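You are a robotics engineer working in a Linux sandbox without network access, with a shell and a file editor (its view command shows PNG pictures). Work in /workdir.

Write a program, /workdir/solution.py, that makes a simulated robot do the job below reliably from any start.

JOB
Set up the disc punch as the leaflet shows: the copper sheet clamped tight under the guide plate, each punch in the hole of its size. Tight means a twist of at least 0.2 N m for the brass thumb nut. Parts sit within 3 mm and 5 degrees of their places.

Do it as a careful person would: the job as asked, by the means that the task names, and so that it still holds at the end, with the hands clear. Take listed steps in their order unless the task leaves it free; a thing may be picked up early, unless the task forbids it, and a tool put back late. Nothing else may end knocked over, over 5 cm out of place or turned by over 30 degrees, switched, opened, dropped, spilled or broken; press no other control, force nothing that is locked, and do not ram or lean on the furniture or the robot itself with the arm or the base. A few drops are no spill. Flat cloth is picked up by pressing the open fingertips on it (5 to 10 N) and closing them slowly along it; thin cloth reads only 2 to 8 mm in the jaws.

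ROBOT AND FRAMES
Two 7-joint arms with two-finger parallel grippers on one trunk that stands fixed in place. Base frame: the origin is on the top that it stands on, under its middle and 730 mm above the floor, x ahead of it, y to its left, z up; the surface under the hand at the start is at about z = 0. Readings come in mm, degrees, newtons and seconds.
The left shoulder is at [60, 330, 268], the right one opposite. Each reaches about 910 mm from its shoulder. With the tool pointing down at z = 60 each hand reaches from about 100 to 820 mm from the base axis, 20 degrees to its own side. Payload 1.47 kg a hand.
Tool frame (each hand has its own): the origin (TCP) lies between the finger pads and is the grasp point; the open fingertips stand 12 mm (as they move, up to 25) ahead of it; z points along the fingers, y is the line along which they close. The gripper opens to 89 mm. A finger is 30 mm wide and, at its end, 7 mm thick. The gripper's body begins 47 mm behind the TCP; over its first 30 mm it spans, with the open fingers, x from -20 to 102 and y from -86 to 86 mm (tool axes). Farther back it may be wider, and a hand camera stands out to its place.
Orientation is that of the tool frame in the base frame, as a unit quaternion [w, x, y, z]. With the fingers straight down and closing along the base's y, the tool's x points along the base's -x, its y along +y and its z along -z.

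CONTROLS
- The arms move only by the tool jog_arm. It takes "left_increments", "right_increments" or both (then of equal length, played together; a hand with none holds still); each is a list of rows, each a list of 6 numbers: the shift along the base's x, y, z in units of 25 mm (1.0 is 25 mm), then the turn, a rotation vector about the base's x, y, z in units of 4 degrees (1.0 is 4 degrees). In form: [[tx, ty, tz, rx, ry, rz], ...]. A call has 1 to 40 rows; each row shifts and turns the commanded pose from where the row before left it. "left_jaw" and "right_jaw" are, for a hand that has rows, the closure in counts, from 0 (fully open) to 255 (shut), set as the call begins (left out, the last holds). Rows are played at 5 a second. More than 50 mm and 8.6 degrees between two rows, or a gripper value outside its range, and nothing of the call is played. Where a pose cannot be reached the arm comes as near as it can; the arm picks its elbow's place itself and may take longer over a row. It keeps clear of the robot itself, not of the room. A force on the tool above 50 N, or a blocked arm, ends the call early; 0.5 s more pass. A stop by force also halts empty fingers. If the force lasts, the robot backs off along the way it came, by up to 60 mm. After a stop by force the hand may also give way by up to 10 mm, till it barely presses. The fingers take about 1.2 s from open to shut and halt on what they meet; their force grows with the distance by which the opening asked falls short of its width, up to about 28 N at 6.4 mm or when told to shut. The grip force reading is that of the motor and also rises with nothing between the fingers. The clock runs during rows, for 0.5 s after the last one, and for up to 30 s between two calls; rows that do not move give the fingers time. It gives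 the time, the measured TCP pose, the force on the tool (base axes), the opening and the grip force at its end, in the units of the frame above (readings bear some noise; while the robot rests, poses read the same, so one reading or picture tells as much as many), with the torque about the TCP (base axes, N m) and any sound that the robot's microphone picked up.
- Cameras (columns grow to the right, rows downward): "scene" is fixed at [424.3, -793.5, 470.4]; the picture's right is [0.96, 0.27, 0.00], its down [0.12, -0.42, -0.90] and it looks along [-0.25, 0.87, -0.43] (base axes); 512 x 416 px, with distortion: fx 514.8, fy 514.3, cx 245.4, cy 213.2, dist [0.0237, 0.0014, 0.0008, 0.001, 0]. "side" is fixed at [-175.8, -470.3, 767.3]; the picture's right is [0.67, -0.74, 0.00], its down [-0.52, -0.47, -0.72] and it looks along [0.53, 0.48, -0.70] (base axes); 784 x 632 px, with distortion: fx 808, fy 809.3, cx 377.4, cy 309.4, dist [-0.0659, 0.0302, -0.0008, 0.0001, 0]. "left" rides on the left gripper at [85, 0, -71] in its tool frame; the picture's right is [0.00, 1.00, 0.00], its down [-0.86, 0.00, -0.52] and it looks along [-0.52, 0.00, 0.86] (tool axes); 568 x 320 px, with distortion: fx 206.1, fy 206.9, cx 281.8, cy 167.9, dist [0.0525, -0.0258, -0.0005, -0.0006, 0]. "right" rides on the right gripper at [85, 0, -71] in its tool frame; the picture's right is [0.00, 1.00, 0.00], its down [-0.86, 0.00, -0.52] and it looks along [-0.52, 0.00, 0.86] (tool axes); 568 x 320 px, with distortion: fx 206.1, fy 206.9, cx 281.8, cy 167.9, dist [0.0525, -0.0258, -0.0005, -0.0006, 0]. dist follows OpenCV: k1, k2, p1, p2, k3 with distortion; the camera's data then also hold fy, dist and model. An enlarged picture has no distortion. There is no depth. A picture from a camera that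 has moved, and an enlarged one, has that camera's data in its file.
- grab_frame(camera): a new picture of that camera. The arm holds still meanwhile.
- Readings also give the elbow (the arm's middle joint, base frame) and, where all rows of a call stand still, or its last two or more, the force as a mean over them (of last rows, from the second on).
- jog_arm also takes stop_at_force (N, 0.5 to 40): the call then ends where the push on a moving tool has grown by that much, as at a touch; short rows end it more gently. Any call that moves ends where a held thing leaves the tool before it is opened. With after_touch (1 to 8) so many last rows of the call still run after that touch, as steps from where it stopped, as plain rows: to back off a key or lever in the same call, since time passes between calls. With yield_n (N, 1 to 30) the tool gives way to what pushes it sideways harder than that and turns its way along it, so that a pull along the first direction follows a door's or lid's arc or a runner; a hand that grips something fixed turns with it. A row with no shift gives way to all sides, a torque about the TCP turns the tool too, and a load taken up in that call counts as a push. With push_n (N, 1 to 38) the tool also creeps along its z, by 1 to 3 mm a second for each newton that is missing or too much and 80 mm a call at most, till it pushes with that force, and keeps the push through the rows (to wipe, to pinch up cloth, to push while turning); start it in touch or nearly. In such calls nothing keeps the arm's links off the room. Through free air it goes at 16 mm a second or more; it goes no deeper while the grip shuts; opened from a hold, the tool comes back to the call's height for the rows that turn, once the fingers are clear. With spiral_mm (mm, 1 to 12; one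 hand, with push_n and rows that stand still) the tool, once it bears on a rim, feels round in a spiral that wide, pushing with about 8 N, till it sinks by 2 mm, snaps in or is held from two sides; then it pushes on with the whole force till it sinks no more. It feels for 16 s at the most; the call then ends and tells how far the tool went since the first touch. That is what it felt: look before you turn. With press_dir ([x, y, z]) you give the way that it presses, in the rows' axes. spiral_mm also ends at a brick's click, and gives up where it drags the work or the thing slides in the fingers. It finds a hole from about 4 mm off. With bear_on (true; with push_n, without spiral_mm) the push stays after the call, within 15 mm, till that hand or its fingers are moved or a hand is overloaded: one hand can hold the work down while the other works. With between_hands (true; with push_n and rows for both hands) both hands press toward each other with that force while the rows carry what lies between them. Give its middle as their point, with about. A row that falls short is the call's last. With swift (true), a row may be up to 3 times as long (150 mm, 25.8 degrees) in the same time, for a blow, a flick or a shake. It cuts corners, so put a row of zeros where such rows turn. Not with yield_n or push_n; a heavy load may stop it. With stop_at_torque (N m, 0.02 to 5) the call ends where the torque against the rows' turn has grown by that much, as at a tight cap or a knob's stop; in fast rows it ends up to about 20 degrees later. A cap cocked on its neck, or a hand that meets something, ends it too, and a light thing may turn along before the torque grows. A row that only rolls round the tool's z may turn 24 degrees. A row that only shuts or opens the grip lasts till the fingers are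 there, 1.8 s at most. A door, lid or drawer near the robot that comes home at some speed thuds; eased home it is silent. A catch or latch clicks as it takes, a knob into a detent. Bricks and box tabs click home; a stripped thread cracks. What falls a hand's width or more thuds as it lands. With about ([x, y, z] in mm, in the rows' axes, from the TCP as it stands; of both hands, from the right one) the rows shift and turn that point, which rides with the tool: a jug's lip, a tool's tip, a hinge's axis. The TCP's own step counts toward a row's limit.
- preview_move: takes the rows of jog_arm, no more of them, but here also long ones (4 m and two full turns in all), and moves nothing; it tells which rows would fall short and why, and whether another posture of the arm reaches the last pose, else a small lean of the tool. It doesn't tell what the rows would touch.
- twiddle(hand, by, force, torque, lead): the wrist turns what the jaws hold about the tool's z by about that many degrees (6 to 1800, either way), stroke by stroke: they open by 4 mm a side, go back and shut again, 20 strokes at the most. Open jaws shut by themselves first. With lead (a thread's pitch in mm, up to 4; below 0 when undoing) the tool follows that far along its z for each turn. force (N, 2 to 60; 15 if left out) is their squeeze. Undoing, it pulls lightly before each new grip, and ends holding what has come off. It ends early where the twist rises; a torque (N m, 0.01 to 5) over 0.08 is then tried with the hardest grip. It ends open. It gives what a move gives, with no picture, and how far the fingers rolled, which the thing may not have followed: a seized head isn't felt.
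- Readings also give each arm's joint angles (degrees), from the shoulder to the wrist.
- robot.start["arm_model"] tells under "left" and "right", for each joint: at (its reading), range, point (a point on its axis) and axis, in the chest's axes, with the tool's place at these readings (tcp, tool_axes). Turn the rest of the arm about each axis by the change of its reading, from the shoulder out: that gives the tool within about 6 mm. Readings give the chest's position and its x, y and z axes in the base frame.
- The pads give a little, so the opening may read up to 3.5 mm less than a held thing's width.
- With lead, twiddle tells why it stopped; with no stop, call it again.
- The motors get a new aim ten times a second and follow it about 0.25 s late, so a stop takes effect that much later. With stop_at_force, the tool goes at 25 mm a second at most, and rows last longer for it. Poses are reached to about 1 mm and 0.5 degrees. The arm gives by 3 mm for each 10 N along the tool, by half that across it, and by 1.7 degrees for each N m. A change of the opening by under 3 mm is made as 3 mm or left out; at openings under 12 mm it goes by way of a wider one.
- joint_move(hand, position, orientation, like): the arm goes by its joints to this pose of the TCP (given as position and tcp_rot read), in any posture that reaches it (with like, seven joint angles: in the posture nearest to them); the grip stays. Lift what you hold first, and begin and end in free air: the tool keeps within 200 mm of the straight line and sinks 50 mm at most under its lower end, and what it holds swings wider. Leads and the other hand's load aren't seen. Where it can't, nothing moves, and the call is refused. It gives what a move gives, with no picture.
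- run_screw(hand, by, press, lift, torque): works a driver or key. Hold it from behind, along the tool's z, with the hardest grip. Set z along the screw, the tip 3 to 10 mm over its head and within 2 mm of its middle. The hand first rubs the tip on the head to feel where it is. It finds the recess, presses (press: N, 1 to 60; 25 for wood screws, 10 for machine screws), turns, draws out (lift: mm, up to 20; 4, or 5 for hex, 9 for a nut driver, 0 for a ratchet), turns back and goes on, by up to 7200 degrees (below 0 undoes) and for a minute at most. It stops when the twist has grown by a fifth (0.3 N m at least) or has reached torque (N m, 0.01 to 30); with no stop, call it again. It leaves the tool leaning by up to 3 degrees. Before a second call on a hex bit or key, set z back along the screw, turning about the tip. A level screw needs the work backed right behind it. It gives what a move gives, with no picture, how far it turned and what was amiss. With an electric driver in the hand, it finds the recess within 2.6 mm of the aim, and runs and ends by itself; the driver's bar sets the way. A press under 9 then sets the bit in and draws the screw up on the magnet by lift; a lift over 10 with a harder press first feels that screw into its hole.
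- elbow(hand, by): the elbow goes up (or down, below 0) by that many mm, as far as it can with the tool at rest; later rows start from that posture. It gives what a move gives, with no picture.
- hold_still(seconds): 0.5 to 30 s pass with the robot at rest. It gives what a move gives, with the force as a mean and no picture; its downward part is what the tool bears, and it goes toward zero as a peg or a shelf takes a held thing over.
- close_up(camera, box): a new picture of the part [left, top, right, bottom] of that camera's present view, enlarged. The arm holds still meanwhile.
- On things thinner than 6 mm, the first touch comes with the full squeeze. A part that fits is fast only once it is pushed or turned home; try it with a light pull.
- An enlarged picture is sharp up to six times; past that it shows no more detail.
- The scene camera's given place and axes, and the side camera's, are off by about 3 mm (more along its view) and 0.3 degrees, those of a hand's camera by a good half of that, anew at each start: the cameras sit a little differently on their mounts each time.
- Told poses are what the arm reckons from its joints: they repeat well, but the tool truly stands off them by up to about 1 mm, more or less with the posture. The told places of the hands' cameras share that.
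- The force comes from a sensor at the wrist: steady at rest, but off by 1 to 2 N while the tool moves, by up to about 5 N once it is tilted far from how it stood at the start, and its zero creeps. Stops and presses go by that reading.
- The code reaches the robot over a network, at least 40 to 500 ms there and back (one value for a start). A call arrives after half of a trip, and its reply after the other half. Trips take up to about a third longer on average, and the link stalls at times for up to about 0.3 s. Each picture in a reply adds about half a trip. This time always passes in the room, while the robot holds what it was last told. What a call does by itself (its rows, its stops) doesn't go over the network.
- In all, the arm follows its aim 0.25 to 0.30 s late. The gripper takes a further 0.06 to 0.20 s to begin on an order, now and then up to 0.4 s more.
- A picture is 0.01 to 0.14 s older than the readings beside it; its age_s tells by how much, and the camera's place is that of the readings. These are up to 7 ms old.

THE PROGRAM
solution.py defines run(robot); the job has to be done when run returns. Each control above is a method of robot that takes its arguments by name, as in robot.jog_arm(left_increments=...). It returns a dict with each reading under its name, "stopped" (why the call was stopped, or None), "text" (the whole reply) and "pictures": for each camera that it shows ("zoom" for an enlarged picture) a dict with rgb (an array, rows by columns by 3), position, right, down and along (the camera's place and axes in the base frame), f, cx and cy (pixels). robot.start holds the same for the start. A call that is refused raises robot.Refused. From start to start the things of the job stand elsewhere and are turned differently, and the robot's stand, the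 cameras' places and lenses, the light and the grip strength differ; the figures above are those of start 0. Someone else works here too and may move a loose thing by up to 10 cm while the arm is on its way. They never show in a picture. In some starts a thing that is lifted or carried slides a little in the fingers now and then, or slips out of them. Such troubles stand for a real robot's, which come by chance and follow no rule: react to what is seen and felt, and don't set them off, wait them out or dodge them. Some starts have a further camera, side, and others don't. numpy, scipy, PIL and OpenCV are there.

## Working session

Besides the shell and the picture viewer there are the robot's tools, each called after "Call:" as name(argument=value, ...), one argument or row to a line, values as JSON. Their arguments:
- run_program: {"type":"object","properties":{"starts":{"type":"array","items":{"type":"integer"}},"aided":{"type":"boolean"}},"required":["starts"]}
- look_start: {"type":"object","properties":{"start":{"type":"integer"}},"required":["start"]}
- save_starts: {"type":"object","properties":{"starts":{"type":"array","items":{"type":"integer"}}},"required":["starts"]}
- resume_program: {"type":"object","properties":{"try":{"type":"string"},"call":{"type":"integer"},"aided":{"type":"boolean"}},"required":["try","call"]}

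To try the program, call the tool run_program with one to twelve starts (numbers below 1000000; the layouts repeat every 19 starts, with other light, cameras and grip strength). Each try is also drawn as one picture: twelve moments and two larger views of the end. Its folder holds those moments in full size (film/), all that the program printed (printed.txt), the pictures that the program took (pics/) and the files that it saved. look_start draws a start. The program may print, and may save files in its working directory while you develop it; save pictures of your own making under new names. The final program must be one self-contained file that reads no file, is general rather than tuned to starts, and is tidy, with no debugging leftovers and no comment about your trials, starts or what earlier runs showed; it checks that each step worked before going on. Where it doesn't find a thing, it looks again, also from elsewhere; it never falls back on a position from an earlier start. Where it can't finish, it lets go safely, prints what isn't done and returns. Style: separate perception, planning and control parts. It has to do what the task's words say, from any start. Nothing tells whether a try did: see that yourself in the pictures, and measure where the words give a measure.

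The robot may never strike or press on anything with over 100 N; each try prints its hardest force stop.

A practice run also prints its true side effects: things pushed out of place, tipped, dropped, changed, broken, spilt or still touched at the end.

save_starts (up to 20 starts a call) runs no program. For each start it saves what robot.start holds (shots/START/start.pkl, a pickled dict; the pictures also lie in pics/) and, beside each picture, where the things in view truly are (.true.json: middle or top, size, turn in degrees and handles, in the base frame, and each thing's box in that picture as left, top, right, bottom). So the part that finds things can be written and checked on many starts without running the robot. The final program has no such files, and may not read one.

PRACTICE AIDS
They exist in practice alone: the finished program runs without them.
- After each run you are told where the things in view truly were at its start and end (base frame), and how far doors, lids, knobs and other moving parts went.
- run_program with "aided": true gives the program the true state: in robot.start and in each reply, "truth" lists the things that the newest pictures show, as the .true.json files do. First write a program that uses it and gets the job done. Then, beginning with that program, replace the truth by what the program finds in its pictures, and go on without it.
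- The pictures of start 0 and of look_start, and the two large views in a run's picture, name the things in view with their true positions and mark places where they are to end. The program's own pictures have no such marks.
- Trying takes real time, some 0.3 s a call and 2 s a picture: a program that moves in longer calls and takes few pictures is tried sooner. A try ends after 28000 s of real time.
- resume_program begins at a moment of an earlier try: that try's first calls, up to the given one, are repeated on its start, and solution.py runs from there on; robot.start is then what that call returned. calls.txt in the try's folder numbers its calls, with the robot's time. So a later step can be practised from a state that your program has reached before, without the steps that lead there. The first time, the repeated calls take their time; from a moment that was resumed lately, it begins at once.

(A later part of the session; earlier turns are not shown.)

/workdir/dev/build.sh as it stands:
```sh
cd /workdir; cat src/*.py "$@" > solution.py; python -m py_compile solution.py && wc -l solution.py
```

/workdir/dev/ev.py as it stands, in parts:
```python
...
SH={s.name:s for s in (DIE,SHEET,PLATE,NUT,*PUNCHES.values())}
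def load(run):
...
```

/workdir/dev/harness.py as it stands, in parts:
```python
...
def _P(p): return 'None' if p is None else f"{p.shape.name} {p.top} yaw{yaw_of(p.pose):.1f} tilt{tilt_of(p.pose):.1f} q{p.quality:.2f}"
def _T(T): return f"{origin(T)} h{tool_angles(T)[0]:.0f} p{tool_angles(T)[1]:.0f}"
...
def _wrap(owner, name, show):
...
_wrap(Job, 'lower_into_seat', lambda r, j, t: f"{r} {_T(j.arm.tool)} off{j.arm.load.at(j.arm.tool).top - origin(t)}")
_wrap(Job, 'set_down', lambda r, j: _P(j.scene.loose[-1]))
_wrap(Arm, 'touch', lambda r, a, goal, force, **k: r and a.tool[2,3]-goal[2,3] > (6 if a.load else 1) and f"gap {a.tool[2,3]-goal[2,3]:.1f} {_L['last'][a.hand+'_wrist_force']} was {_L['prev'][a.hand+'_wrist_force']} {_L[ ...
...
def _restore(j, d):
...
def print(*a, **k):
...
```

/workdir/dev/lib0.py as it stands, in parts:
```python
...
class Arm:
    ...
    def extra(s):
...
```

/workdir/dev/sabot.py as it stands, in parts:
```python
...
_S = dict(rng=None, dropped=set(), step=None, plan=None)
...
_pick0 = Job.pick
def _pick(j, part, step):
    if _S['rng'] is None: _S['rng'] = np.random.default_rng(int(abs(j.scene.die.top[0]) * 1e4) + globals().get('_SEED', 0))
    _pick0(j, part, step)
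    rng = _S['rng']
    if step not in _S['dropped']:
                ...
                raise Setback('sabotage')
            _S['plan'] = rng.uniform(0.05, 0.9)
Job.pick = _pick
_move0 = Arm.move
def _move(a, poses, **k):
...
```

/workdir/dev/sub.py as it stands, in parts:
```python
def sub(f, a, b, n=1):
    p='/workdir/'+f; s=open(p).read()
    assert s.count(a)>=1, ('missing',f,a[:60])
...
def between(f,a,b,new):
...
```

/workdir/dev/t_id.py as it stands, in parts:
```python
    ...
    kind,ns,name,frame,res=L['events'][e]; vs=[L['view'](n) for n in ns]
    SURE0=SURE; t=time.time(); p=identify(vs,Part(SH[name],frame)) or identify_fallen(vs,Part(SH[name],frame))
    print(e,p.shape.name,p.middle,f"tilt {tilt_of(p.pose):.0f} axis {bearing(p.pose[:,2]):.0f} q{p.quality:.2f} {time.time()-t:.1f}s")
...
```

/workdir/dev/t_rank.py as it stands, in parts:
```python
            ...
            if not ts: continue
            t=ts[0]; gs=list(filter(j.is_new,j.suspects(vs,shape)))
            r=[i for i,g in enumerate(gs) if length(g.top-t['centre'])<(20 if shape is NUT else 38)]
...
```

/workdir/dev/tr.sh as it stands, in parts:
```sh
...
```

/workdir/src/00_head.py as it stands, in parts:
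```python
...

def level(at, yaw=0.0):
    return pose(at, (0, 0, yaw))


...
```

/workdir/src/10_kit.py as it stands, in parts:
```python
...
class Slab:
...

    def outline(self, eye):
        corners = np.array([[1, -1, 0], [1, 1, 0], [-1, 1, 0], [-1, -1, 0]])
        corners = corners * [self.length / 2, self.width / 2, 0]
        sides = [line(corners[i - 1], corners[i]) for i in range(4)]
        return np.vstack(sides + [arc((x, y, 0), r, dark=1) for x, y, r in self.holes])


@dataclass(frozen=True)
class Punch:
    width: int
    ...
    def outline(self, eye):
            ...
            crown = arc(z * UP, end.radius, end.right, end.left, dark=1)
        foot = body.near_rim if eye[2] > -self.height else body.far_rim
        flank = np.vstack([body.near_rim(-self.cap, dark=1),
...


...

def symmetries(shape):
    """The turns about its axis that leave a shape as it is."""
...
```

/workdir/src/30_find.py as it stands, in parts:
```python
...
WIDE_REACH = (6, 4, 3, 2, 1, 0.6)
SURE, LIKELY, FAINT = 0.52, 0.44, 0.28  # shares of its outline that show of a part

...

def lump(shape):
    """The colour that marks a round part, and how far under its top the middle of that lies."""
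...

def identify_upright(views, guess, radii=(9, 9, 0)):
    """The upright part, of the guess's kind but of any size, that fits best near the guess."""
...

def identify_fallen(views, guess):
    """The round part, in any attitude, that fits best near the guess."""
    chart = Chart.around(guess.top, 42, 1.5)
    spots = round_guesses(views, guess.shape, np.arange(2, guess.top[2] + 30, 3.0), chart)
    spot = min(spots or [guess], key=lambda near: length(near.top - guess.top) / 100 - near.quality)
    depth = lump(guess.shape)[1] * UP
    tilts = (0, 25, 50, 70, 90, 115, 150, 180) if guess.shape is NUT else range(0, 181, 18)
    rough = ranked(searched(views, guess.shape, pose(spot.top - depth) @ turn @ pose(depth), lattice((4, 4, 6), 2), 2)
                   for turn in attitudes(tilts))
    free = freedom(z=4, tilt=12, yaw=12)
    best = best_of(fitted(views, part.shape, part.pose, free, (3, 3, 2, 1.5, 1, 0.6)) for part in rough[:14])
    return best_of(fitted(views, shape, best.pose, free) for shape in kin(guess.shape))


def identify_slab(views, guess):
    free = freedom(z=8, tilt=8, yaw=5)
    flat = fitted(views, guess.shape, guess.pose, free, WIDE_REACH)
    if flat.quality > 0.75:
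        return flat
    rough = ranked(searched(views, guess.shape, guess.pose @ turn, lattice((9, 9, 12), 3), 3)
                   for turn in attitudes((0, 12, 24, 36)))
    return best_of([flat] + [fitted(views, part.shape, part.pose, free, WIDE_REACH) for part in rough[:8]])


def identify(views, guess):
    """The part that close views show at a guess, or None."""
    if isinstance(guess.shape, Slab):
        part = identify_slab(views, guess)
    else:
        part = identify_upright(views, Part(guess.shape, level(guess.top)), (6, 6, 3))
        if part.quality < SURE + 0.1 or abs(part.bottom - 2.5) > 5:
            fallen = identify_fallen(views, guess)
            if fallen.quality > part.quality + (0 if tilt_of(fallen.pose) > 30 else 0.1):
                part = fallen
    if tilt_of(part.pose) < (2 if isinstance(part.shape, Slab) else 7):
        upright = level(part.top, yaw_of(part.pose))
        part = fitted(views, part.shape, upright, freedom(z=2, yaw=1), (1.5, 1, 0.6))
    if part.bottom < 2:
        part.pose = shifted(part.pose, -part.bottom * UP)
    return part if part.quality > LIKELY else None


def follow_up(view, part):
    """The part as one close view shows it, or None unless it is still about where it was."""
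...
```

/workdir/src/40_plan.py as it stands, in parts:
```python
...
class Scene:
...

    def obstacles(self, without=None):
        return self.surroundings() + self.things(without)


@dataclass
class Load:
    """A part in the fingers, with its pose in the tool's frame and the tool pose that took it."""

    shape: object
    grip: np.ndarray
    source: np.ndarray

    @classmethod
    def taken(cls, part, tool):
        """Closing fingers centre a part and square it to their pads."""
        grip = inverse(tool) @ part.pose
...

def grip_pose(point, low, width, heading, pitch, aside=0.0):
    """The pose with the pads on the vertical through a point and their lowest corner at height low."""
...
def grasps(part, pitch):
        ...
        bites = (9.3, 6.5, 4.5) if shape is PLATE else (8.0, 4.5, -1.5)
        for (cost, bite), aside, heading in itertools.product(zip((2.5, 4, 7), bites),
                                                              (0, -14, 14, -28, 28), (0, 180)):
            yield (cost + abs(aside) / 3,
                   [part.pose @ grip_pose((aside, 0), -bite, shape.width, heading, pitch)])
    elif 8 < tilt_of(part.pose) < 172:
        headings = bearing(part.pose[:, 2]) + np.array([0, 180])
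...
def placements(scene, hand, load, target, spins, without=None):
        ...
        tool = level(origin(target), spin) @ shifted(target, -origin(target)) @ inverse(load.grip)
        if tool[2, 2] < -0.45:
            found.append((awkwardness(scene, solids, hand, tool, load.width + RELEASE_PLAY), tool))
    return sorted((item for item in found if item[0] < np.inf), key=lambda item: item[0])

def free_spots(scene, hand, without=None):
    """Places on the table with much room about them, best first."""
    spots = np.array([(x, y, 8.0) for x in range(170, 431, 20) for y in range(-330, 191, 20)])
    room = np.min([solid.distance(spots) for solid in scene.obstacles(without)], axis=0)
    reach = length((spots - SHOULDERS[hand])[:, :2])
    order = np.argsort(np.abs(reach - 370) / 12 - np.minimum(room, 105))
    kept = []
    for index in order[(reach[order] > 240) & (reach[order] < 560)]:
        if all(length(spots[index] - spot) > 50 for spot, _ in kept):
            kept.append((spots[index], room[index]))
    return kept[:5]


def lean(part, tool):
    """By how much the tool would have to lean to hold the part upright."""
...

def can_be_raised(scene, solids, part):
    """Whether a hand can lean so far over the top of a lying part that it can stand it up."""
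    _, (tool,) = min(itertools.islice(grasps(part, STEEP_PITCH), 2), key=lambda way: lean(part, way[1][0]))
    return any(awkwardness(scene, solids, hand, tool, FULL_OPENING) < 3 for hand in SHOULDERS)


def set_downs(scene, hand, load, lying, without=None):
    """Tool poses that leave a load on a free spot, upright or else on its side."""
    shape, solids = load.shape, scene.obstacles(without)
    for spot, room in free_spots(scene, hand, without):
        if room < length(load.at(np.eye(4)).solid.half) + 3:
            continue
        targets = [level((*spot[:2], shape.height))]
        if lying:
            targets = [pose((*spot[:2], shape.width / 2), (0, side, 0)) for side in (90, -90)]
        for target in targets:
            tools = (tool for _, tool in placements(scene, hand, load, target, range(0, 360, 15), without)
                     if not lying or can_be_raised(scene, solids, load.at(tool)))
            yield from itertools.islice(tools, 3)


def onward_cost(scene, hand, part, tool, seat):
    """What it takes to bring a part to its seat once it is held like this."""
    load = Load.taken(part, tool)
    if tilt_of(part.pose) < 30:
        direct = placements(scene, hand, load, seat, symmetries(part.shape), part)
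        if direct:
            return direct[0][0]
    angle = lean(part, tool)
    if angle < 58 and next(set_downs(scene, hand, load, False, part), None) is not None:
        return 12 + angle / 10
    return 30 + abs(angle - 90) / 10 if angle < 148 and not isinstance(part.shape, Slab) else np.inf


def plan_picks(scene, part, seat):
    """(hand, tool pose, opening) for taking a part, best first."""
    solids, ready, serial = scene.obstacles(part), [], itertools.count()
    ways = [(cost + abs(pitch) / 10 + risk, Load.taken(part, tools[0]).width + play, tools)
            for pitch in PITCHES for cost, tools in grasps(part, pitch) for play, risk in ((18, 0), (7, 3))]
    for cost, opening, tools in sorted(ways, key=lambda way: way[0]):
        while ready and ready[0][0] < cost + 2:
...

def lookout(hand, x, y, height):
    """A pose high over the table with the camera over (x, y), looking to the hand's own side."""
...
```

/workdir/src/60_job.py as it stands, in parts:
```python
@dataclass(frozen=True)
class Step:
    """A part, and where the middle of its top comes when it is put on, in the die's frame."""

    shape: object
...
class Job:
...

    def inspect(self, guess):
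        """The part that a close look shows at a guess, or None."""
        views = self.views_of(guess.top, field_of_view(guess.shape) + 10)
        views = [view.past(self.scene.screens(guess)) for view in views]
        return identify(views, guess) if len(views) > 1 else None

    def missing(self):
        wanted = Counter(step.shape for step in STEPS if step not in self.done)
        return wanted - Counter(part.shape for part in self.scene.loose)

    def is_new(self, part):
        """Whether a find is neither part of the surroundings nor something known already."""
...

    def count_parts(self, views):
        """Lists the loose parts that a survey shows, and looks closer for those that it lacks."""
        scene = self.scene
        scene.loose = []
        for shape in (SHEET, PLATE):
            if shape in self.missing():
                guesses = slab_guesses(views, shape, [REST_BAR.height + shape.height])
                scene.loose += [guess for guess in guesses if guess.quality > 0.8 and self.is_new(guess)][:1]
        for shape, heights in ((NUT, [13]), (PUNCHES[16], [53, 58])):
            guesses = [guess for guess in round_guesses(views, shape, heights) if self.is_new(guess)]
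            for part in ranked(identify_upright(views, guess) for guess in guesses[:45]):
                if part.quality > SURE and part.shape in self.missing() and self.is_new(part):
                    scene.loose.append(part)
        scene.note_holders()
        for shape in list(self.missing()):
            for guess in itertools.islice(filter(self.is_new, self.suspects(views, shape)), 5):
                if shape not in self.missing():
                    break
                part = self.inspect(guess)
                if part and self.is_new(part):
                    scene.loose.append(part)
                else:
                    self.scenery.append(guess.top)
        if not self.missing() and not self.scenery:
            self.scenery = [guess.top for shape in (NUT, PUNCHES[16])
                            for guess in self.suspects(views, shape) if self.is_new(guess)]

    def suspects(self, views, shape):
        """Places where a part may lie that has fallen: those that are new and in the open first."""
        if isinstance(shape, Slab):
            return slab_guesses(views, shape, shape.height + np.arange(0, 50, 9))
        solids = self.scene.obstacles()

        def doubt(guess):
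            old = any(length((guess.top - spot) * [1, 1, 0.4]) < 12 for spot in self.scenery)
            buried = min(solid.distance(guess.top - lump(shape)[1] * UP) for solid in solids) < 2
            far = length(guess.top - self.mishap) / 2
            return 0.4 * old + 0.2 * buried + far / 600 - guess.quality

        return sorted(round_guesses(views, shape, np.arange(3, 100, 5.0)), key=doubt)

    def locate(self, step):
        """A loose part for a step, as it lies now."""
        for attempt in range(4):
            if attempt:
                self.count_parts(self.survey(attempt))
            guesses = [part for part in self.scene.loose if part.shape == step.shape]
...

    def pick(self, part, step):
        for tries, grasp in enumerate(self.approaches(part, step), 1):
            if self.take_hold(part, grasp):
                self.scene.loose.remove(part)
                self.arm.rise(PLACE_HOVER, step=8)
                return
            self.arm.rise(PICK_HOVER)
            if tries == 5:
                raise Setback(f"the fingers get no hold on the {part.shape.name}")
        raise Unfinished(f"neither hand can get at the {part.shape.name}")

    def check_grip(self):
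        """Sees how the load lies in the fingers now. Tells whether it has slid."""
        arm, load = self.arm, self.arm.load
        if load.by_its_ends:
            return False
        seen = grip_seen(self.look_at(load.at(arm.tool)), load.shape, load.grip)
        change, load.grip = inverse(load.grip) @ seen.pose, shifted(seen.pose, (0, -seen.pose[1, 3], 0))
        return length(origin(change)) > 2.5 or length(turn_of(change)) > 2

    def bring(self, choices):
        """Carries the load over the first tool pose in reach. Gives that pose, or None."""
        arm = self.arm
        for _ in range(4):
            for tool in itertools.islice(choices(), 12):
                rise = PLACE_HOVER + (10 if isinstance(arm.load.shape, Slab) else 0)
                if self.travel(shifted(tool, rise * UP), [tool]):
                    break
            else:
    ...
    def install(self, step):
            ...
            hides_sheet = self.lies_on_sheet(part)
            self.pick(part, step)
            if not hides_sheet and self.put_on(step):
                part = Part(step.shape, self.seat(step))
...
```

```bash
cd /workdir && cp -r src /tmp/src_ctx5a && python - <<'EOF'
exec(open('/workdir/dev/sub.py').read())
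sub(G,'''def level(at, yaw=0.0):
    return pose(at, (0, 0, yaw))
''','''UPRIGHT, UPSIDE_DOWN = pose(), pose(turn=(0, 180, 0))


def level(at, yaw=0.0):
    return pose(at, (0, 0, yaw))
''')
between(K,'''    def outline(self, eye):
        corners''','''

@dataclass(frozen=True)
class Punch''','''    def outline(self, eye):
        """The face that is turned to the eye."""
        z, way = (0, 1) if eye[2] > -self.height / 2 else (-self.height, -1)
        corners = np.array([[1, -1, 1], [1, 1, 1], [-1, 1, 1], [-1, -1, 1]])
        corners = corners * [self.length / 2, self.width / 2, z]
        sides = [line(corners[i - 1], corners[i]) for i in range(4)]
        holes = self.holes if abs(unit(eye)[2]) > 0.3 else ()
        return np.vstack(sides + [arc((x, y, z), r, 0, way * 2 * np.pi, dark=1) for x, y, r in holes])
''')
between(K,'''        foot = body.near_rim if''','''

@dataclass(frozen=True)
class Nut''','''        if eye[2] > -self.height:
            foot = body.near_rim(-self.height, count=16)
        else:
            foot = arc(-self.height * UP, body.radius - 0.2, count=60 if steep else 24)
        if length(eye[:2]) - body.radius < 0.08 * abs(eye[2]):
            return crown if eye[2] > 0 else foot
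        return np.vstack([crown, foot, body.near_rim(-self.cap, dark=1),
                          body.sides(-self.cap, -self.bevel, dark=1, count=6),
                          body.sides(-self.height, -self.cap, count=14)])
''')
sub(F,'SURE, LIKELY, FAINT = 0.52, 0.44, 0.28','CERTAIN, SURE, LIKELY, FAINT = 0.58, 0.52, 0.44, 0.28')
between(F,'def lump(shape)','def identify_upright','''def mark(shape, attitude):
    """The colour by which a round part shows from above, and the point of the part where that lies."""
    if shape is NUT:
        return "brass", -4 * UP
    return ("black", -Punch.cap / 2 * UP) if tilt_of(attitude) < 135 else ("pale", -Punch.height * UP)


def spot_of(part):
    """The point by which a part is found."""
    return part.top if isinstance(part.shape, Slab) else apply(part.pose, mark(part.shape, part.pose)[1])


def kin(shape):
    return PUNCHES.values() if isinstance(shape, Punch) else (shape,)


def round_guesses(views, shape, heights, attitude=UPRIGHT, chart=TABLE):
    colour, point = mark(shape, attitude)
    return [Part(shape, shifted(attitude, spot - apply(attitude, point)), strength)
            for strength, spot in find_spots(views, colour, chart, heights, 0.17)]


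''')
between(F,'def identify_fallen','def follow_up','''def identify_fallen(views, guess):
    """The round part, in any attitude, that fits best near the guess."""
    shape, spot = guess.shape, spot_of(guess)
    nearby = round_guesses(views, shape, np.arange(2, spot[2] + 35, 3.0), guess.pose, Chart.around(spot, 42, 1.5))
    spot = spot_of(min(nearby or [guess], key=lambda near: length(near.top - guess.top) / 100 - near.quality))
    from_spot = pose(-mark(shape, guess.pose)[1])
    tilts = (0, 25, 50, 70, 90, 115, 150, 180) if shape is NUT else range(0, 181, 18)
    rough = ranked(searched(views, shape, pose(spot) @ turn @ from_spot, lattice((4, 4, 6), 2), 2)
                   for turn in attitudes(tilts))
    free = freedom(z=4, tilt=12, yaw=12)
    best = best_of(fitted(views, shape, part.pose, free, (3, 3, 2, 1.5, 1, 0.6)) for part in [guess, *rough[:14]])
    return best_of(fitted(views, other, best.pose, free) for other in kin(shape))


def identify_slab(views, guess):
    """The slab, flat or tilted and with either face up, that fits best near the guess."""
    shape, free = guess.shape, freedom(z=8, tilt=8, yaw=5)
    best = fitted(views, shape, guess.pose, free, WIDE_REACH)
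    for face, spin in itertools.product(faces(shape), (0, 180) if shape.holes else (0,)):
        if best.quality < 0.75:
            start = guess.pose @ face @ level((0, 0, 0), spin)
            rough = ranked(searched(views, shape, start @ turn, lattice((9, 9, 12), 3), 3)
                           for turn in attitudes((0, 12, 24, 36)))
            best = best_of([best] + [fitted(views, shape, part.pose, free, WIDE_REACH) for part in rough[:8]])
    return best


def identify(views, guess):
    """The part that fits best to what close views show at a guess."""
    if isinstance(guess.shape, Slab):
        part = identify_slab(views, guess)
    else:
        part = identify_upright(views, Part(guess.shape, level(guess.top)), (6, 6, 3))
        if part.quality < CERTAIN + 0.05 or abs(part.bottom - 2.5) > 5:
            fallen = identify_fallen(views, guess)
            if fallen.quality > part.quality + (0 if tilt_of(fallen.pose) > 30 else 0.1):
                part = fallen
    if tilt_of(part.pose) < (2 if isinstance(part.shape, Slab) else 7):
        upright = level(part.top, yaw_of(part.pose))
        part = fitted(views, part.shape, upright, freedom(z=2, yaw=1), (1.5, 1, 0.6))
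    if part.bottom < 2:
        part.pose = shifted(part.pose, -part.bottom * UP)
    return part


''')
sub(K,'''def symmetries(shape):''','''def faces(slab):
    """The frames of those faces of a slab that can be told apart."""
    return (UPRIGHT, shifted(UPSIDE_DOWN, -slab.height * UP)) if slab.holes else (UPRIGHT,)


def symmetries(shape):''')
between(J,'    def inspect(self, guess)','    def missing','''    def inspect(self, guess, least):
        """The part that a close look shows at a guess, or None. What is unlike the guess has to be certain."""
        views = self.views_of(spot_of(guess), field_of_view(guess.shape) + 10)
        if len(views) < 2:
            return None
        part = identify([view.past(self.scene.screens(guess)) for view in views], guess)
        as_guessed = part.shape == guess.shape and length(part.middle - guess.middle) < 6
        return part if part.quality > (least if as_guessed else CERTAIN) else None

''')
sub(J,'''                part = self.inspect(guess)
                if part and''','''                part = self.inspect(guess, CERTAIN)
                if part and''')
sub(J,'''                part = self.inspect(guess)
                self.scene''','''                part = self.inspect(guess, LIKELY)
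                self.scene''')
sub(J,'self.scenery.append(guess.top)','self.scenery.append(spot_of(guess))')
sub(J,'self.scenery = [guess.top for','self.scenery = [spot_of(guess) for')
between(J,'        def doubt(guess)','    def locate','''        def doubt(guess):
            spot = spot_of(guess)
            old = any(length((spot - other) * [1, 1, 0.4]) < 12 for other in self.scenery)
            buried = min(solid.distance(spot) for solid in solids) < 2
            return 0.4 * old + 0.2 * buried + length(spot - self.mishap) / 1200 - guess.quality

        fallen = sorted(round_guesses(views, shape, np.arange(3, 100, 5.0)), key=doubt)
        if shape is NUT:
            return fallen
        on_their_caps = sorted(round_guesses(views, shape, np.arange(20, 100, 5.0), UPSIDE_DOWN), key=doubt)
        return fallen[:3] + [guess for guess in on_their_caps if abs(guess.bottom) < 12][:2] + fallen[3:]

''')
sub(J,'self.suspects(views, shape)), 5)','self.suspects(views, shape)), 6)')
sub('dev/t_id.py','p=identify(vs,Part(SH[name],frame)) or identify_fallen(vs,Part(SH[name],frame))','p=identify(vs,Part(SH[name],frame))')
EOF
cat > dev/t_x.py <<'EOF'
exec(open('/workdir/dev/t_fall.py').read().split("\nif __name__")[0])
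ims=[]
for run,e,foot in (('024_start18',64,(390,-88,57)),('024_start18',72,(388,-92,52)),('025_start2',71,(260,-45,57)),('025_start0',9,None),('025_start0',10,None),('025_start0',8,None)):
    L=load(run); kind,ns,name,frame,res=L['events'][e]; vs=[L['view'](n) for n in ns]
    g=Part(SH[name],frame) if foot is None else Part(SH[name],pose(np.array(foot)-60*UP)@UPSIDE_DOWN)
    t=time.time(); p=identify(vs,g)
    print(run,e,p.shape.name,p.middle,f"tilt {tilt_of(p.pose):.0f} q{p.quality:.2f} {time.time()-t:.1f}s")
    if e in(64,71,10): ims+=[draw(v,[p],0.8) for v in vs]
save(ims,3)
EOF
python dev/t_x.py
```

```text
024_start18 64 22 mm punch [ 397.74 -135.09   29.36] tilt 112 q0.30 1.0s
024_start18 72 16 mm punch [ 396.17 -126.61   51.09] tilt 59 q0.30 1.0s
025_start2 71 19 mm punch [258.18 -46.43  30.04] tilt 180 q0.56 3.5s
025_start0 9 guide plate [298.37  78.6   21.46] tilt 179 q0.74 9.8s
025_start0 10 guide plate [298.55  78.58  21.28] tilt 179 q0.75 7.8s
025_start0 8 guide plate [298.46  78.62  21.15] tilt 179 q0.76 9.3s
```

```bash
cd /workdir && cat > dev/t_x.py <<'EOF'
exec(open('/workdir/dev/t_fall.py').read().split("\nif __name__")[0])
ims=[]
L=load('024_start18')
for e in (64,72):
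    kind,ns,name,frame,res=L['events'][e]; vs=[L['view'](n) for n in ns]
    g=Part(SH[name],frame); print(spot_of(g), nearest(vs,g.shape,g.top))
    for att in (UPRIGHT,UPSIDE_DOWN):
        print([(spot_of(q).round(),round(float(q.quality),2)) for q in round_guesses(vs,g.shape,np.arange(2,70,3.),att,Chart.around(spot_of(g),42,1.5))])
    p=best_of(fitted(vs,g.shape,pose((376,-90,30),152*direction(a))@pose(30*UP),freedom(z=4,tilt=12,yaw=12),(3,3,2,1.5,1,.6)) for a in range(0,360,10))
    print(p.top,p.middle,tilt_of(p.pose),p.quality,len(vs[0].screens))
    if e==64: ims+=[draw(v,[p],1) for v in vs]
L=load('025_start2'); kind,ns,name,frame,res=L['events'][71]; vs=[L['view'](n) for n in ns]
p=identify(vs,Part(SH[name],pose((260,-45,0))@UPSIDE_DOWN)); print([agreement([v],p.shape.outline,p.pose) for v in vs]); ims+=[draw(v,[p],1) for v in vs]
save([im[40:280,130:440] for im in ims],3)
EOF
python dev/t_x.py
```

```text
[360.  -87.5   3. ] {'name': 'sixteen millimetre punch', 'centre': [376.0, -90.0, 30.0], 'size': [16.0, 16.0, 60.0], 'yaw': -150.0, 'tilt': 152, 'foot_top_z': [-1.0, 62.0]}
[(array([386., -46.,   8.]), 0.42), (array([ 386., -101.,   26.]), 0.4), (array([ 390., -130.,   29.]), 0.39), (array([362., -90.,   5.]), 0.26), (array([384., -77.,  53.]), 0.21), (array([392., -71.,   2.]), 0.21), (array([399., -46.,  59.]), 0.2), (array([ 402., -130.,   65.]), 0.19)]
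[(array([ 402., -107.,   26.]), 0.32), (array([402., -46.,  47.]), 0.3), (array([402., -46.,  68.]), 0.19), (array([402., -72.,  41.]), 0.19)]
[362.88 -87.58   2.91] [376.57 -87.71  29.61] 152.84943558522275 0.6799458460017731 0
[380.  -72.5  23. ] {'name': 'sixteen millimetre punch', 'centre': [376.0, -90.0, 30.0], 'size': [16.0, 16.0, 60.0], 'yaw': -150.0, 'tilt': 152, 'foot_top_z': [-1.0, 62.0]}
[(array([422., -83.,  41.]), 0.46), (array([ 386., -102.,   26.]), 0.44), (array([386., -44.,   5.]), 0.41), (array([422., -30.,  53.]), 0.36), (array([360., -89.,   5.]), 0.24), (array([392., -72.,   2.]), 0.22), (array([422., -66.,   2.]), 0.21)]
[(array([ 396., -114.,   38.]), 0.25), (array([396., -44.,  38.]), 0.23), (array([406., -72.,  41.]), 0.19)]
[363.   -87.61   3.15] [376.68 -87.74  29.84] 152.85944546160786 0.6702024615878518 0
[np.float64(0.590921137887658), np.float64(0.4546052339038035), np.float64(0.5944783349824805)]
```

View /workdir/v/a.png

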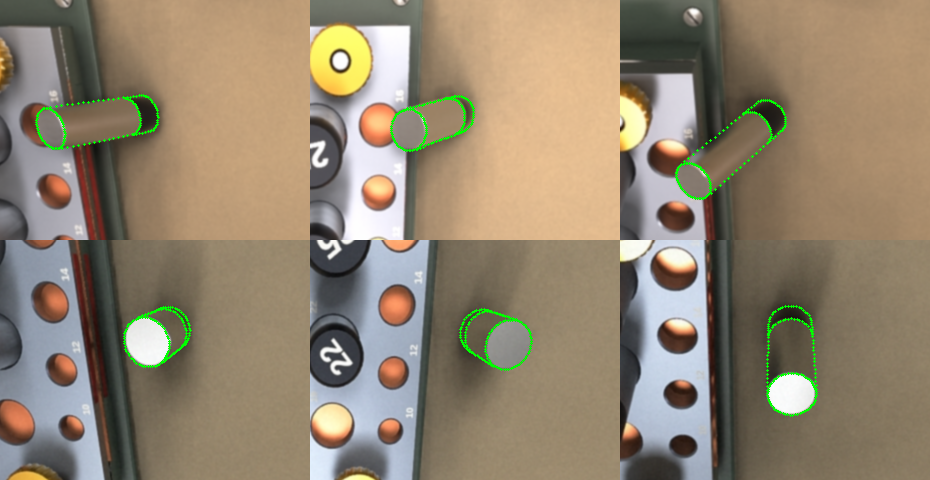

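```bash
cd /workdir && python - <<'EOF'
exec(open('/workdir/dev/sub.py').read())
between(K,'''        if eye[2] > -self.height:
            foot''','''

@dataclass(frozen=True)
class Nut''','''        if eye[2] > -self.height:
            foot = body.near_rim(-self.height, count=16)
        else:
            foot = arc(-self.height * UP, body.radius - 0.2, count=40 if steep else 24)
        if length(eye[:2]) - body.radius < 0.08 * abs(eye[2]):
            return crown if eye[2] > 0 else foot
        upper = np.vstack([crown, body.near_rim(-self.cap, dark=1),
                           body.sides(-self.cap, -self.bevel, dark=1, count=6),
                           body.sides(-self.height, -self.cap, count=14)])
        return np.vstack([foot, upper[::3] if steep and eye[2] < 0 else upper])
''')
between(F,'def identify_fallen','def identify_slab','''def identify_fallen(views, guess):
    """The round part, in any attitude, that fits best near the guess."""
    shape, spot = guess.shape, spot_of(guess)

    def doubt(near):
        buried = any(solid.distance(spot_of(near)) < 4 for solid in views[0].screens)
        return 0.3 * buried + length(near.top - guess.top) / 80 - near.quality

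    nearby = round_guesses(views, shape, np.arange(2, spot[2] + 35, 3.0), guess.pose, Chart.around(spot, 42, 1.5))
    tilts = (0, 25, 50, 70, 90, 115, 150, 180) if shape is NUT else range(0, 181, 18)
    starts = (pose(spot_of(near)) @ turn @ pose(-mark(shape, guess.pose)[1])
              for near in sorted(nearby or [guess], key=doubt)[:2] for turn in attitudes(tilts))
    rough = ranked(searched(views, shape, start, lattice((4, 4, 6), 2), 2) for start in starts)
    free = freedom(z=4, tilt=12, yaw=12)
    best = best_of(fitted(views, shape, part.pose, free, (3, 3, 2, 1.5, 1, 0.6)) for part in [guess, *rough[:18]])
    return best_of(fitted(views, other, best.pose, free) for other in kin(shape))


''')
EOF
cat > dev/t_reid.py <<'EOF'
"""t_reid.py RUN...: re-runs identify on all odd round events; prints outcome vs truth"""
exec(open('/workdir/dev/t_fall.py').read().split("\nif __name__")[0])
for run in sys.argv[1:]:
    L=load(run); good=[]; bad=[]; miss=[]
    for e,(kind,ns,name,frame,res) in enumerate(L['events']):
        if kind!='identify' or isinstance(SH[name],Slab): continue
        if res and res[2]>0.66 and tilt_of(res[1])<2: continue
        vs=[L['view'](n) for n in ns]; g=Part(SH[name],frame); p=identify(vs,g)
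        t=nearest(vs,p.shape,p.middle); ok=t and length(p.middle-t['centre'])<4 and tshape(t)==p.shape
        t2=nearest(vs,p.shape,g.top)
        if ok: good.append(f"{e}:t{tilt_of(p.pose):.0f}:{p.quality:.2f}")
        else:
            bad.append((round(float(p.quality),2),e))
            if t2 and length(g.top-t2['centre'])<40 and t2.get('tilt',0)>5: miss.append(f"{e}:t{t2['tilt']}")
    print(run,'good',' '.join(good),'| bad',sorted(bad)[::-1][:4],len(bad),'| missed',miss,flush=True)
EOF
(python dev/t_reid.py 025_start2 > /tmp/o1 &  python dev/t_reid.py 024_start18 025_start10 024_start14 024_start16 018_start11 > /tmp/o2; wait); cat /tmp/o1 /tmp/o2
```

```text
025_start2 good 30:t0:0.62 32:t90:0.74 38:t90:0.76 50:t40:0.85 75:t40:0.85 89:t40:0.85 99:t40:0.83 119:t38:0.56 129:t180:0.65 130:t40:0.79 132:t90:0.73 144:t91:0.76 146:t90:0.68 205:t26:0.88 | bad [(0.57, 198), (0.53, 187), (0.51, 77), (0.49, 125)] 68 | missed ['62:t40', '66:t40', '68:t40', '71:t180', '77:t40', '111:t40', '125:t40', '185:t26', '199:t26']
024_start18 good 16:t0:0.60 48:t0:0.59 64:t153:0.69 | bad [(0.5, 49), (0.47, 60), (0.46, 51), (0.41, 71)] 16 | missed ['72:t152']
025_start10 good 45:t0:0.00 69:t0:0.64 76:t90:0.76 81:t90:0.78 86:t0:0.62 103:t90:0.75 111:t89:0.76 | bad [(0.46, 134), (0.46, 132), (0.46, 119), (0.45, 128)] 49 | missed []
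024_start14 good 26:t0:0.61 32:t90:0.66 37:t90:0.66 42:t0:0.55 47:t0:0.66 52:t0:0.62 57:t0:0.60 62:t0:0.62 67:t0:0.57 | bad [] 0 | missed []
024_start16 good 33:t0:0.59 38:t0:0.51 43:t0:0.51 48:t0:0.59 53:t0:0.60 58:t0:0.59 67:t0:0.66 72:t0:0.60 77:t0:0.62 82:t0:0.62 | bad [] 0 | missed []
018_start11 good 18:t90:0.62 20:t89:0.59 23:t93:0.59 24:t92:0.58 33:t92:0.60 40:t92:0.55 | bad [(0.29, 37), (0.25, 30), (0.23, 38), (0.22, 31)] 10 | missed []
```

```bash
cd /workdir && python - <<'EOF'
exec(open('/workdir/dev/sub.py').read())
sub(F,'CERTAIN, SURE, LIKELY, FAINT = 0.58,','CERTAIN, SURE, LIKELY, FAINT = 0.62,')
sub(F,'if part.quality < CERTAIN + 0.05 or','if part.quality < CERTAIN or')
sub(F,'''        part.pose = shifted(part.pose, -part.bottom * UP)
    return part
''','''        part.pose = shifted(part.pose, -part.bottom * UP)
    return part if part.quality > LIKELY else None
''')
sub('dev/t_reid.py','p=identify(vs,g)','p=identify(vs,g) or g')
sub('dev/t_id.py','p=identify(vs,Part(SH[name],frame))','p=identify(vs,Part(SH[name],frame)) or Part(SH[name],frame)')
between(J,'    def inspect(self, guess, least)','    def missing','''    def inspect(self, guess):
        """The part that a close look shows at a guess, or None if that is nothing new."""
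        views = self.views_of(spot_of(guess), field_of_view(guess.shape) + 10)
        views = [view.past(self.scene.screens(guess)) for view in views]
        part = identify(views, guess) if len(views) > 1 else None
        return part if part and self.scene.is_new(part, guess) else None

''')
between(J,'    def is_new(self, part)','    def count_parts','')
sub(P,'''    def obstacles(self, without=None):
        return self.surroundings() + self.things(without)
''','''    def obstacles(self, without=None):
        return self.surroundings() + self.things(without)

    def is_new(self, part, without=None):
        """Whether a find is neither part of the surroundings nor something known already."""
        known = [other for other in (self.die, *self.loose, *self.fitted) if other is not without]
        if isinstance(part.shape, Slab):
            twins = (PLATE, DIE) if part.shape is PLATE else (SHEET,)
            taken = any(length(other.top - part.top) < 7 for other in known if other.shape in twins)
        else:
            axis = np.linspace(part.top, 2 * part.middle - part.top, 7)
            taken = any(other.solid.distance(axis).min() < 0 or other.solid.distance(part.top) < 4
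                        for other in known if other.shape in kin(part.shape))
        return not taken and all(solid.distance(part.top) > 6 for solid in self.surroundings())
''')
between(J,'    def count_parts','    def suspects','''    def count_parts(self, views):
        """Lists the loose parts that a survey shows, and looks closer for those that it lacks."""
        scene = self.scene
        scene.loose = []
        for shape in (SHEET, PLATE):
            if shape in self.missing():
                guesses = slab_guesses(views, shape, [REST_BAR.height + shape.height])
                scene.loose += [guess for guess in guesses if guess.quality > 0.8 and scene.is_new(guess)][:1]
        for shape, heights in ((NUT, [13]), (PUNCHES[16], [53, 58])):
            guesses = itertools.islice(filter(scene.is_new, round_guesses(views, shape, heights)), 45)
            for part in ranked([identify_upright(views, guess) for guess in guesses]):
                if part.quality > SURE and part.shape in self.missing() and scene.is_new(part):
                    scene.loose.append(part)
        scene.note_holders()
        for shape in list(self.missing()):
            self.search_for(shape, views)
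        if not self.missing() and not self.scenery:
            self.scenery = [spot_of(guess) for shape in (NUT, PUNCHES[16])
                            for guess in self.suspects(views, shape) if scene.is_new(guess)]

    def search_for(self, shape, views):
        """Looks closely at one suspect after the other. If none is certain, the likeliest is listed."""
        uncertain = []
        for guess in itertools.islice(filter(self.scene.is_new, self.suspects(views, shape)), 6):
            if shape not in self.missing():
                return
            part = self.inspect(guess)
            if part and part.quality > CERTAIN:
                self.scene.loose.append(part)
            else:
                self.scenery.append(spot_of(guess))
                uncertain += [part] if part and part.shape == shape else []
        if shape in self.missing():
            self.scene.loose += ranked(filter(self.scene.is_new, uncertain))[:1]

''')

# ---- planning
sub(P,'''        for (cost, bite), aside, heading in itertools.product(zip((2.5, 4, 7), bites),
                                                              (0, -14, 14, -28, 28), (0, 180)):
            yield (cost + abs(aside) / 3,
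                   [part.pose @ grip_pose((aside, 0), -bite, shape.width, heading, pitch)])
''','''        for (cost, bite), aside, face, heading in itertools.product(
                zip((2.5, 4, 7), bites), (0, -14, 14, -28, 28), faces(shape), (0, 180)):
            tool = part.pose @ face @ grip_pose((aside, 0), -bite, shape.width, heading, pitch)
            if points_down(tool):
                yield cost + abs(aside) / 3, [tool]
''')
sub(P,'''        if tool[2, 2] < -0.45:
''','''        if points_down(tool):
''')
sub(P,'''def grip_pose(point''','''def points_down(tool):
    return tool[2, 2] < -0.45


def grip_pose(point''')
between(P,'def free_spots','def lean(','''def free_spots(scene, hand, without=None):
    """Places on the table near the die that have much room about them, best first."""
    spots = scene.die.top * [1, 1, 0] + lattice((240, 240, 0), 20)
    reach = length((spots - SHOULDERS[hand])[:, :2])
    room = np.min([solid.distance(spots + 8 * UP) for solid in scene.obstacles(without)], axis=0)
    usable = (reach > 240) & (reach < 560) & (room > 35) & (spots[:, 0] > 130)
    kept = []
    for spot in spots[usable][np.argsort((np.abs(reach - 370) / 12 - np.minimum(room, 105))[usable])]:
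        if all(length(spot - other) > 50 for other in kept):
            kept.append(spot)
    return kept[:5]


''')
between(P,'def can_be_raised','def plan_picks','''def can_be_raised(scene, solids, part):
    """Whether a hand can lean so far over the top of a lying part that it can stand it up."""
    return any(lean(part, tool) < STEEP_PITCH + 3 and awkwardness(scene, solids, hand, tool, FULL_OPENING) < 3
               for _, (tool,) in itertools.islice(grasps(part, STEEP_PITCH), 2) for hand in SHOULDERS)


def resting_poses(scene, hand, shape, lying, without):
    """Where a part may be left: upright, or else with its axis lying."""
    if isinstance(shape, Slab) and REST in scene.holders and not lying:
        rest = shifted(scene.holders[REST][0].pose, -REST.height * UP)
        yield from (rest @ pose((0, y, REST_BAR.height + shape.height)) for y in (50, -50))
    half = Part(shape, UPRIGHT).solid.half
    for spot in free_spots(scene, hand, without):
        if lying:
            yield from (pose(spot + half[0] * UP, (0, side, 0)) for side in (90, -90))
        else:
            yield level(spot + shape.height * UP)


def set_downs(scene, hand, load, lying, without=None):
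    """Tool poses that leave a load in a free place."""
    solids = scene.obstacles(without)
    for target in resting_poses(scene, hand, load.shape, lying, without):
        spins = range(0, 360, 15 if Part(load.shape, target).bottom < 1 else 180)
        tools = (tool for _, tool in placements(scene, hand, load, target, spins, without)
                 if clearance(solids, shifted(tool, 4 * UP), load.width + 18, load) > 3
                 and (not lying or can_be_raised(scene, solids, load.at(tool))))
        yield from itertools.islice(tools, 3)


def onward_cost(scene, hand, part, tool, seat):
    """What it takes to bring a part to its seat once it is held like this."""
    load = Load.taken(part, tool)
    if tilt_of(part.pose) < 30:
        direct = placements(scene, hand, load, seat, symmetries(part.shape), part)
        if direct:
            return direct[0][0]
    angle = lean(part, tool)
    if angle < STEEP_PITCH + 3 and next(set_downs(scene, hand, load, False, part), None) is not None:
        return 12 + angle / 10
    least = 90 if isinstance(part.shape, Slab) else 0
    return 30 + abs(angle - 90) / 10 if least <= angle < 148 else np.inf


''')
sub(P,'''def lookout(hand''','''def plan_drags(scene, part):
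    """(hand, tool pose, shift) for drawing a part into the open with the shut fingers, best first."""
    solids = scene.obstacles(part)
    points = Load(part.shape, part.pose, None).points

    def room(shift):
        return sum(min(solid.distance(points + share * shift).min() for solid in solids)
                   for share in (0.3, 0.6, 1, 1.5))

    shift = max((35 * direction(way) for way in range(0, 360, 15)), key=room)
    point, low = part.middle, 2 * part.middle[2] - part.bottom
    if isinstance(part.shape, Slab):
        point = apply(part.pose, (*HOLES[22], 0)) if part.shape is PLATE else part.top
        low = point[2]
    found = []
    for hand, side, pitch in itertools.product(SHOULDERS, (90, -90), (45, -35)):
        tool = grip_pose(point, low, 0, bearing(shift) + side, pitch)
        cost = sum(awkwardness(scene, solids, hand, end, 0) for end in (tool, shifted(tool, shift)))
        found.append((cost, hand, tool, shift))
    return [way[1:] for way in sorted(found, key=lambda way: way[0]) if way[0] < np.inf]


def lookout(hand''')
between(J,'    def pick(self, part, step)','    def check_grip','''    def pick(self, part, step):
        """Picks a part up. Tells whether the fingers can get at it at all."""
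        for tries, grasp in enumerate(self.approaches(part, step), 1):
            if self.take_hold(part, grasp):
                self.scene.loose.remove(part)
                self.arm.rise(PLACE_HOVER, step=8)
                return True
            self.arm.rise(PICK_HOVER)
            if tries == 5:
                raise Setback(f"the fingers get no hold on the {part.shape.name}")
        return False

    def drag(self, part):
        """Presses a corner of the shut fingers on a part, or into the plate's middle hole, and pulls."""
        for hand, tool, shift in plan_drags(self.scene, part):
            self.use(hand)
            arm = self.arm
            arm.set_opening(0)
            if self.travel(above(tool, PICK_HOVER), [tool, shifted(tool, shift)]):
                arm.move([shifted(tool, 10 * UP)], step=8)
                arm.touch(shifted(tool, -8 * UP), force=4)
                arm.touch(shifted(arm.tool, shift), force=20, step=3)
                arm.rise(PICK_HOVER)
                part.pose = shifted(part.pose, shift)
                return
        raise Unfinished(f"neither hand can get at the {part.shape.name}")

''')
sub(J,'''            self.pick(part, step)
            if not hides''','''            if not self.pick(part, step):
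                self.drag(part)
                continue
            if not hides''')
sub('dev/sabot.py','''    _pick0(j, part, step)
''','''    if not _pick0(j, part, step): return False
''')
sub('dev/sabot.py','''            _S['plan'] = rng.uniform(0.05, 0.9)
''','''            _S['plan'] = rng.uniform(0.05, 0.9)
    return True
''')
sub(H,"_wrap(Job, 'set_down',","_wrap(Job, 'drag', lambda r, j, p: _P(p) + ' ' + _T(j.arm.tool))\n_wrap(Job, 'set_down',")
sub('dev/t_rank.py','j.is_new','j.scene.is_new')
EOF
sh dev/build.sh dev/harness.py; for r in 025_start13 025_start18 025_start0 025_start4; do echo $r; dev/tr.sh $r "INSTALL|SABOTAGE|GIVEUP|left the" 100 | head -9; done
```

```text
1997 solution.py
025_start13
[68|135] INSTALL copper sheet
[98|185] INSTALL guide plate
Setback: the guide plate left the fingers.
[166|294] INSTALL guide plate
[189|338] SABOTAGE guide plate route 9/16 [262.2 -47.9 100.9] h96 p-0
[239|421] INSTALL guide plate
[322|560] INSTALL guide plate
Setback: the guide plate left the fingers.
[412|734] INSTALL guide plate
025_start18
[68|155] INSTALL copper sheet
[90|197] SABOTAGE copper sheet route 1/14 [333.3 123.9 102.7] h86 p-0
[130|274] INSTALL copper sheet
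[164|345] INSTALL guide plate
[185|383] SABOTAGE guide plate route 6/13 [434.3 46.3 101.8] h87 p0
[225|460] INSTALL guide plate
GIVEUP neither hand can get at the guide plate
025_start0
[68|139] INSTALL copper sheet
[101|194] INSTALL guide plate
[123|229] SABOTAGE guide plate route 7/17 [335.5 53.9 116.3] h77 p-0
[220|393] INSTALL guide plate
GIVEUP the guide plate can't be found
025_start4
[67|146] INSTALL copper sheet
[94|203] INSTALL guide plate
[120|265] SABOTAGE guide plate route 9/15 [312. 22.9 103.5] h-102 p0
[169|356] INSTALL guide plate
[248|510] INSTALL guide plate
[327|663] INSTALL guide plate
[406|815] INSTALL guide plate
Setback: the guide plate left the fingers.
[477|955] INSTALL guide plate
```

```bash
cd /workdir && cat > dev/mkresume.py <<'EOF'
"""mkresume.py RUN:CALL... [extra.py...]: builds solution.py that resumes from any of these snapshots (chosen by time)"""
import pickle,sys,os,re
snaps={}
for a in sys.argv[1:]:
    if ':' not in a: continue
    run,call=a.split(':'); S=pickle.load(open(f'/workdir/runs/{run}/log.pkl','rb'))['snaps']
    c=max(k for k in S if k<=int(call)); t=int(re.search(rf'\[{c}\|(\d+)\] INSTALL',open(f'/workdir/runs/{run}/trace.txt').read())[1])
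    print(run,'snapshot at call',c,'time',t); snaps[t]=S[c]
open('/workdir/dev/_resume.py','w').write(f"\n_SNAPS={snaps!r}\ndef _gb(j):\n    _restore(j,_SNAPS[min(_SNAPS,key=lambda t:abs(t-j.arm.robot.start['time']))]); j.mishap=j.scene.die.top\nJob.get_bearings=_gb\n")
os.system('sh /workdir/dev/build.sh dev/harness.py dev/_resume.py '+' '.join(a for a in sys.argv[1:] if ':' not in a))
EOF
cat > dev/only_slabs.py <<'EOF'

_inst_o = Job.install
def _inst_only(j, step):
    if not isinstance(step.shape, Slab): raise Unfinished('test over')
    _inst_o(j, step)
Job.install = _inst_only
EOF
python dev/mkresume.py 025_start18:225 025_start0:220 025_start4:169 dev/only_slabs.py
```

```text
2008 solution.py
025_start18 snapshot at call 225 time 460
025_start0 snapshot at call 220 time 393
025_start4 snapshot at call 169 time 356
```

Call:
resume_program(
  try="025_start18",
  call=225,
  aided=true,
)

```text
start 18: the program ran to its end; ended at 461 s after 1 calls; force stops 0; side effects: none; picture: runs/029_start18/film.png
truly, at the start (base frame, mm): copper sheet middle [335.0, 125.0, 17.0], turned -94.0 degrees; guide plate middle [434.0, 117.0, 21.0], turned -94.0 degrees; ten millimetre punch middle [313.0, -216.0, 35.0], turned -102.0 degrees; twelve millimetre punch middle [299.0, -286.0, 35.0], turned -102.0 degrees; fourteen millimetre punch middle [306.0, -251.0, 35.0], turned -102.0 degrees; sixteen millimetre punch middle [205.0, -341.0, 30.0], turned -39.0 degrees; nineteen millimetre punch middle [498.0, -364.0, 30.0], turned -112.0 degrees; twenty-two millimetre punch middle [556.0, -335.0, 30.0], turned -67.0 degrees; twenty-five millimetre punch middle [369.0, -75.0, 30.0], turned 113.0 degrees; brass thumb nut middle [273.0,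 -45.0, 9.0], turned 20.0 degrees; brass thumb nut middle [134.0, 22.0, 9.0], turned -59.0 degrees; punch leaflet middle [609.0, 1.0, 133.0], turned -97.0 degrees; plate rest middle [385.0, 121.0, 8.0], turned -94.0 degrees; punch stand middle [333.0, -238.0, 10.0], turned -102.0 degrees; blue t-shirt middle [388.0, -548.0, 27.0], its own corners (two of the hem, then the upper outer ends) [[437.0, -493.0, 39.0], [438.0, -644.0, 6.0], [292.0, -563.0, 5.0], [420.0, -474.0, 31.0]], the middle of its top edge [433.0, -482.0, 6.0], 25% lying open; green round bead middle [363.0, 352.0, 8.0], turned -90.0 degrees
truly, at the end (base frame, mm): copper sheet middle [416.0, -50.0, 27.0], turned -89.0 degrees; guide plate middle [473.0, 47.0, 10.0], turned -85.0 degrees; ten millimetre punch middle [313.0, -216.0, 35.0], turned -102.0 degrees; twelve millimetre punch middle [299.0, -286.0, 35.0], turned -102.0 degrees; fourteen millimetre punch middle [306.0, -251.0, 35.0], turned -102.0 degrees; sixteen millimetre punch middle [205.0, -341.0, 30.0], turned -39.0 degrees; nineteen millimetre punch middle [498.0, -364.0, 30.0], turned -112.0 degrees; twenty-two millimetre punch middle [556.0, -335.0, 30.0], turned -67.0 degrees; twenty-five millimetre punch middle [369.0, -75.0, 30.0], turned 113.0 degrees; brass thumb nut middle [273.0, -45.0, 9.0], turned 20.0 degrees; brass thumb nut middle [134.0, 22.0, 9.0], turned -59.0 degrees; punch leaflet middle [613.0, 1.0, 133.0], turned -96.0 degrees; gold end ball middle [290.0, 542.0, 7.0], turned -90.0 degrees; gold end ball middle [294.0, 484.0, 7.0], turned -90.0 degrees; punch stand middle [333.0, -238.0, 10.0], turned -102.0 degrees; black drum bead middle [300.0, 408.0, 7.0], turned -90.0 degrees
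Traceback (most recent call last):
  File "solution.py", line 1988, in run
    try: _run(_Robot(robot))
         ~~~~^^^^^^^^^^^^^^^
  File "solution.py", line 1893, in run
    job.work()
    ~~~~~~~~^^
  File "solution.py", line 1863, in work
    self.install(step)
    ~~~~~~~~~~~~^^^^^^
  File "solution.py", line 2007, in _inst_only
    _inst_o(j, step)
    ~~~~~~~^^^^^^^^^
  File "solution.py", line 1982, in _inst
    _L['job'].arm.robot.hold_still(seconds=0.5); _snap(j); _say('INSTALL', step.shape.name); return _install(j, step, *a, **k)
                                                                                                    ~~~~~~~~^^^^^^^^^^^^^^^^^^
  File "solution.py", line 1794, in install
    part = self.locate(step)
  File "solution.py", line 1604, in locate
    part = self.inspect(guess, LIKELY)
TypeError: Job.inspect() takes 2 positional arguments but 3 were given
[1] cpu 0s
```

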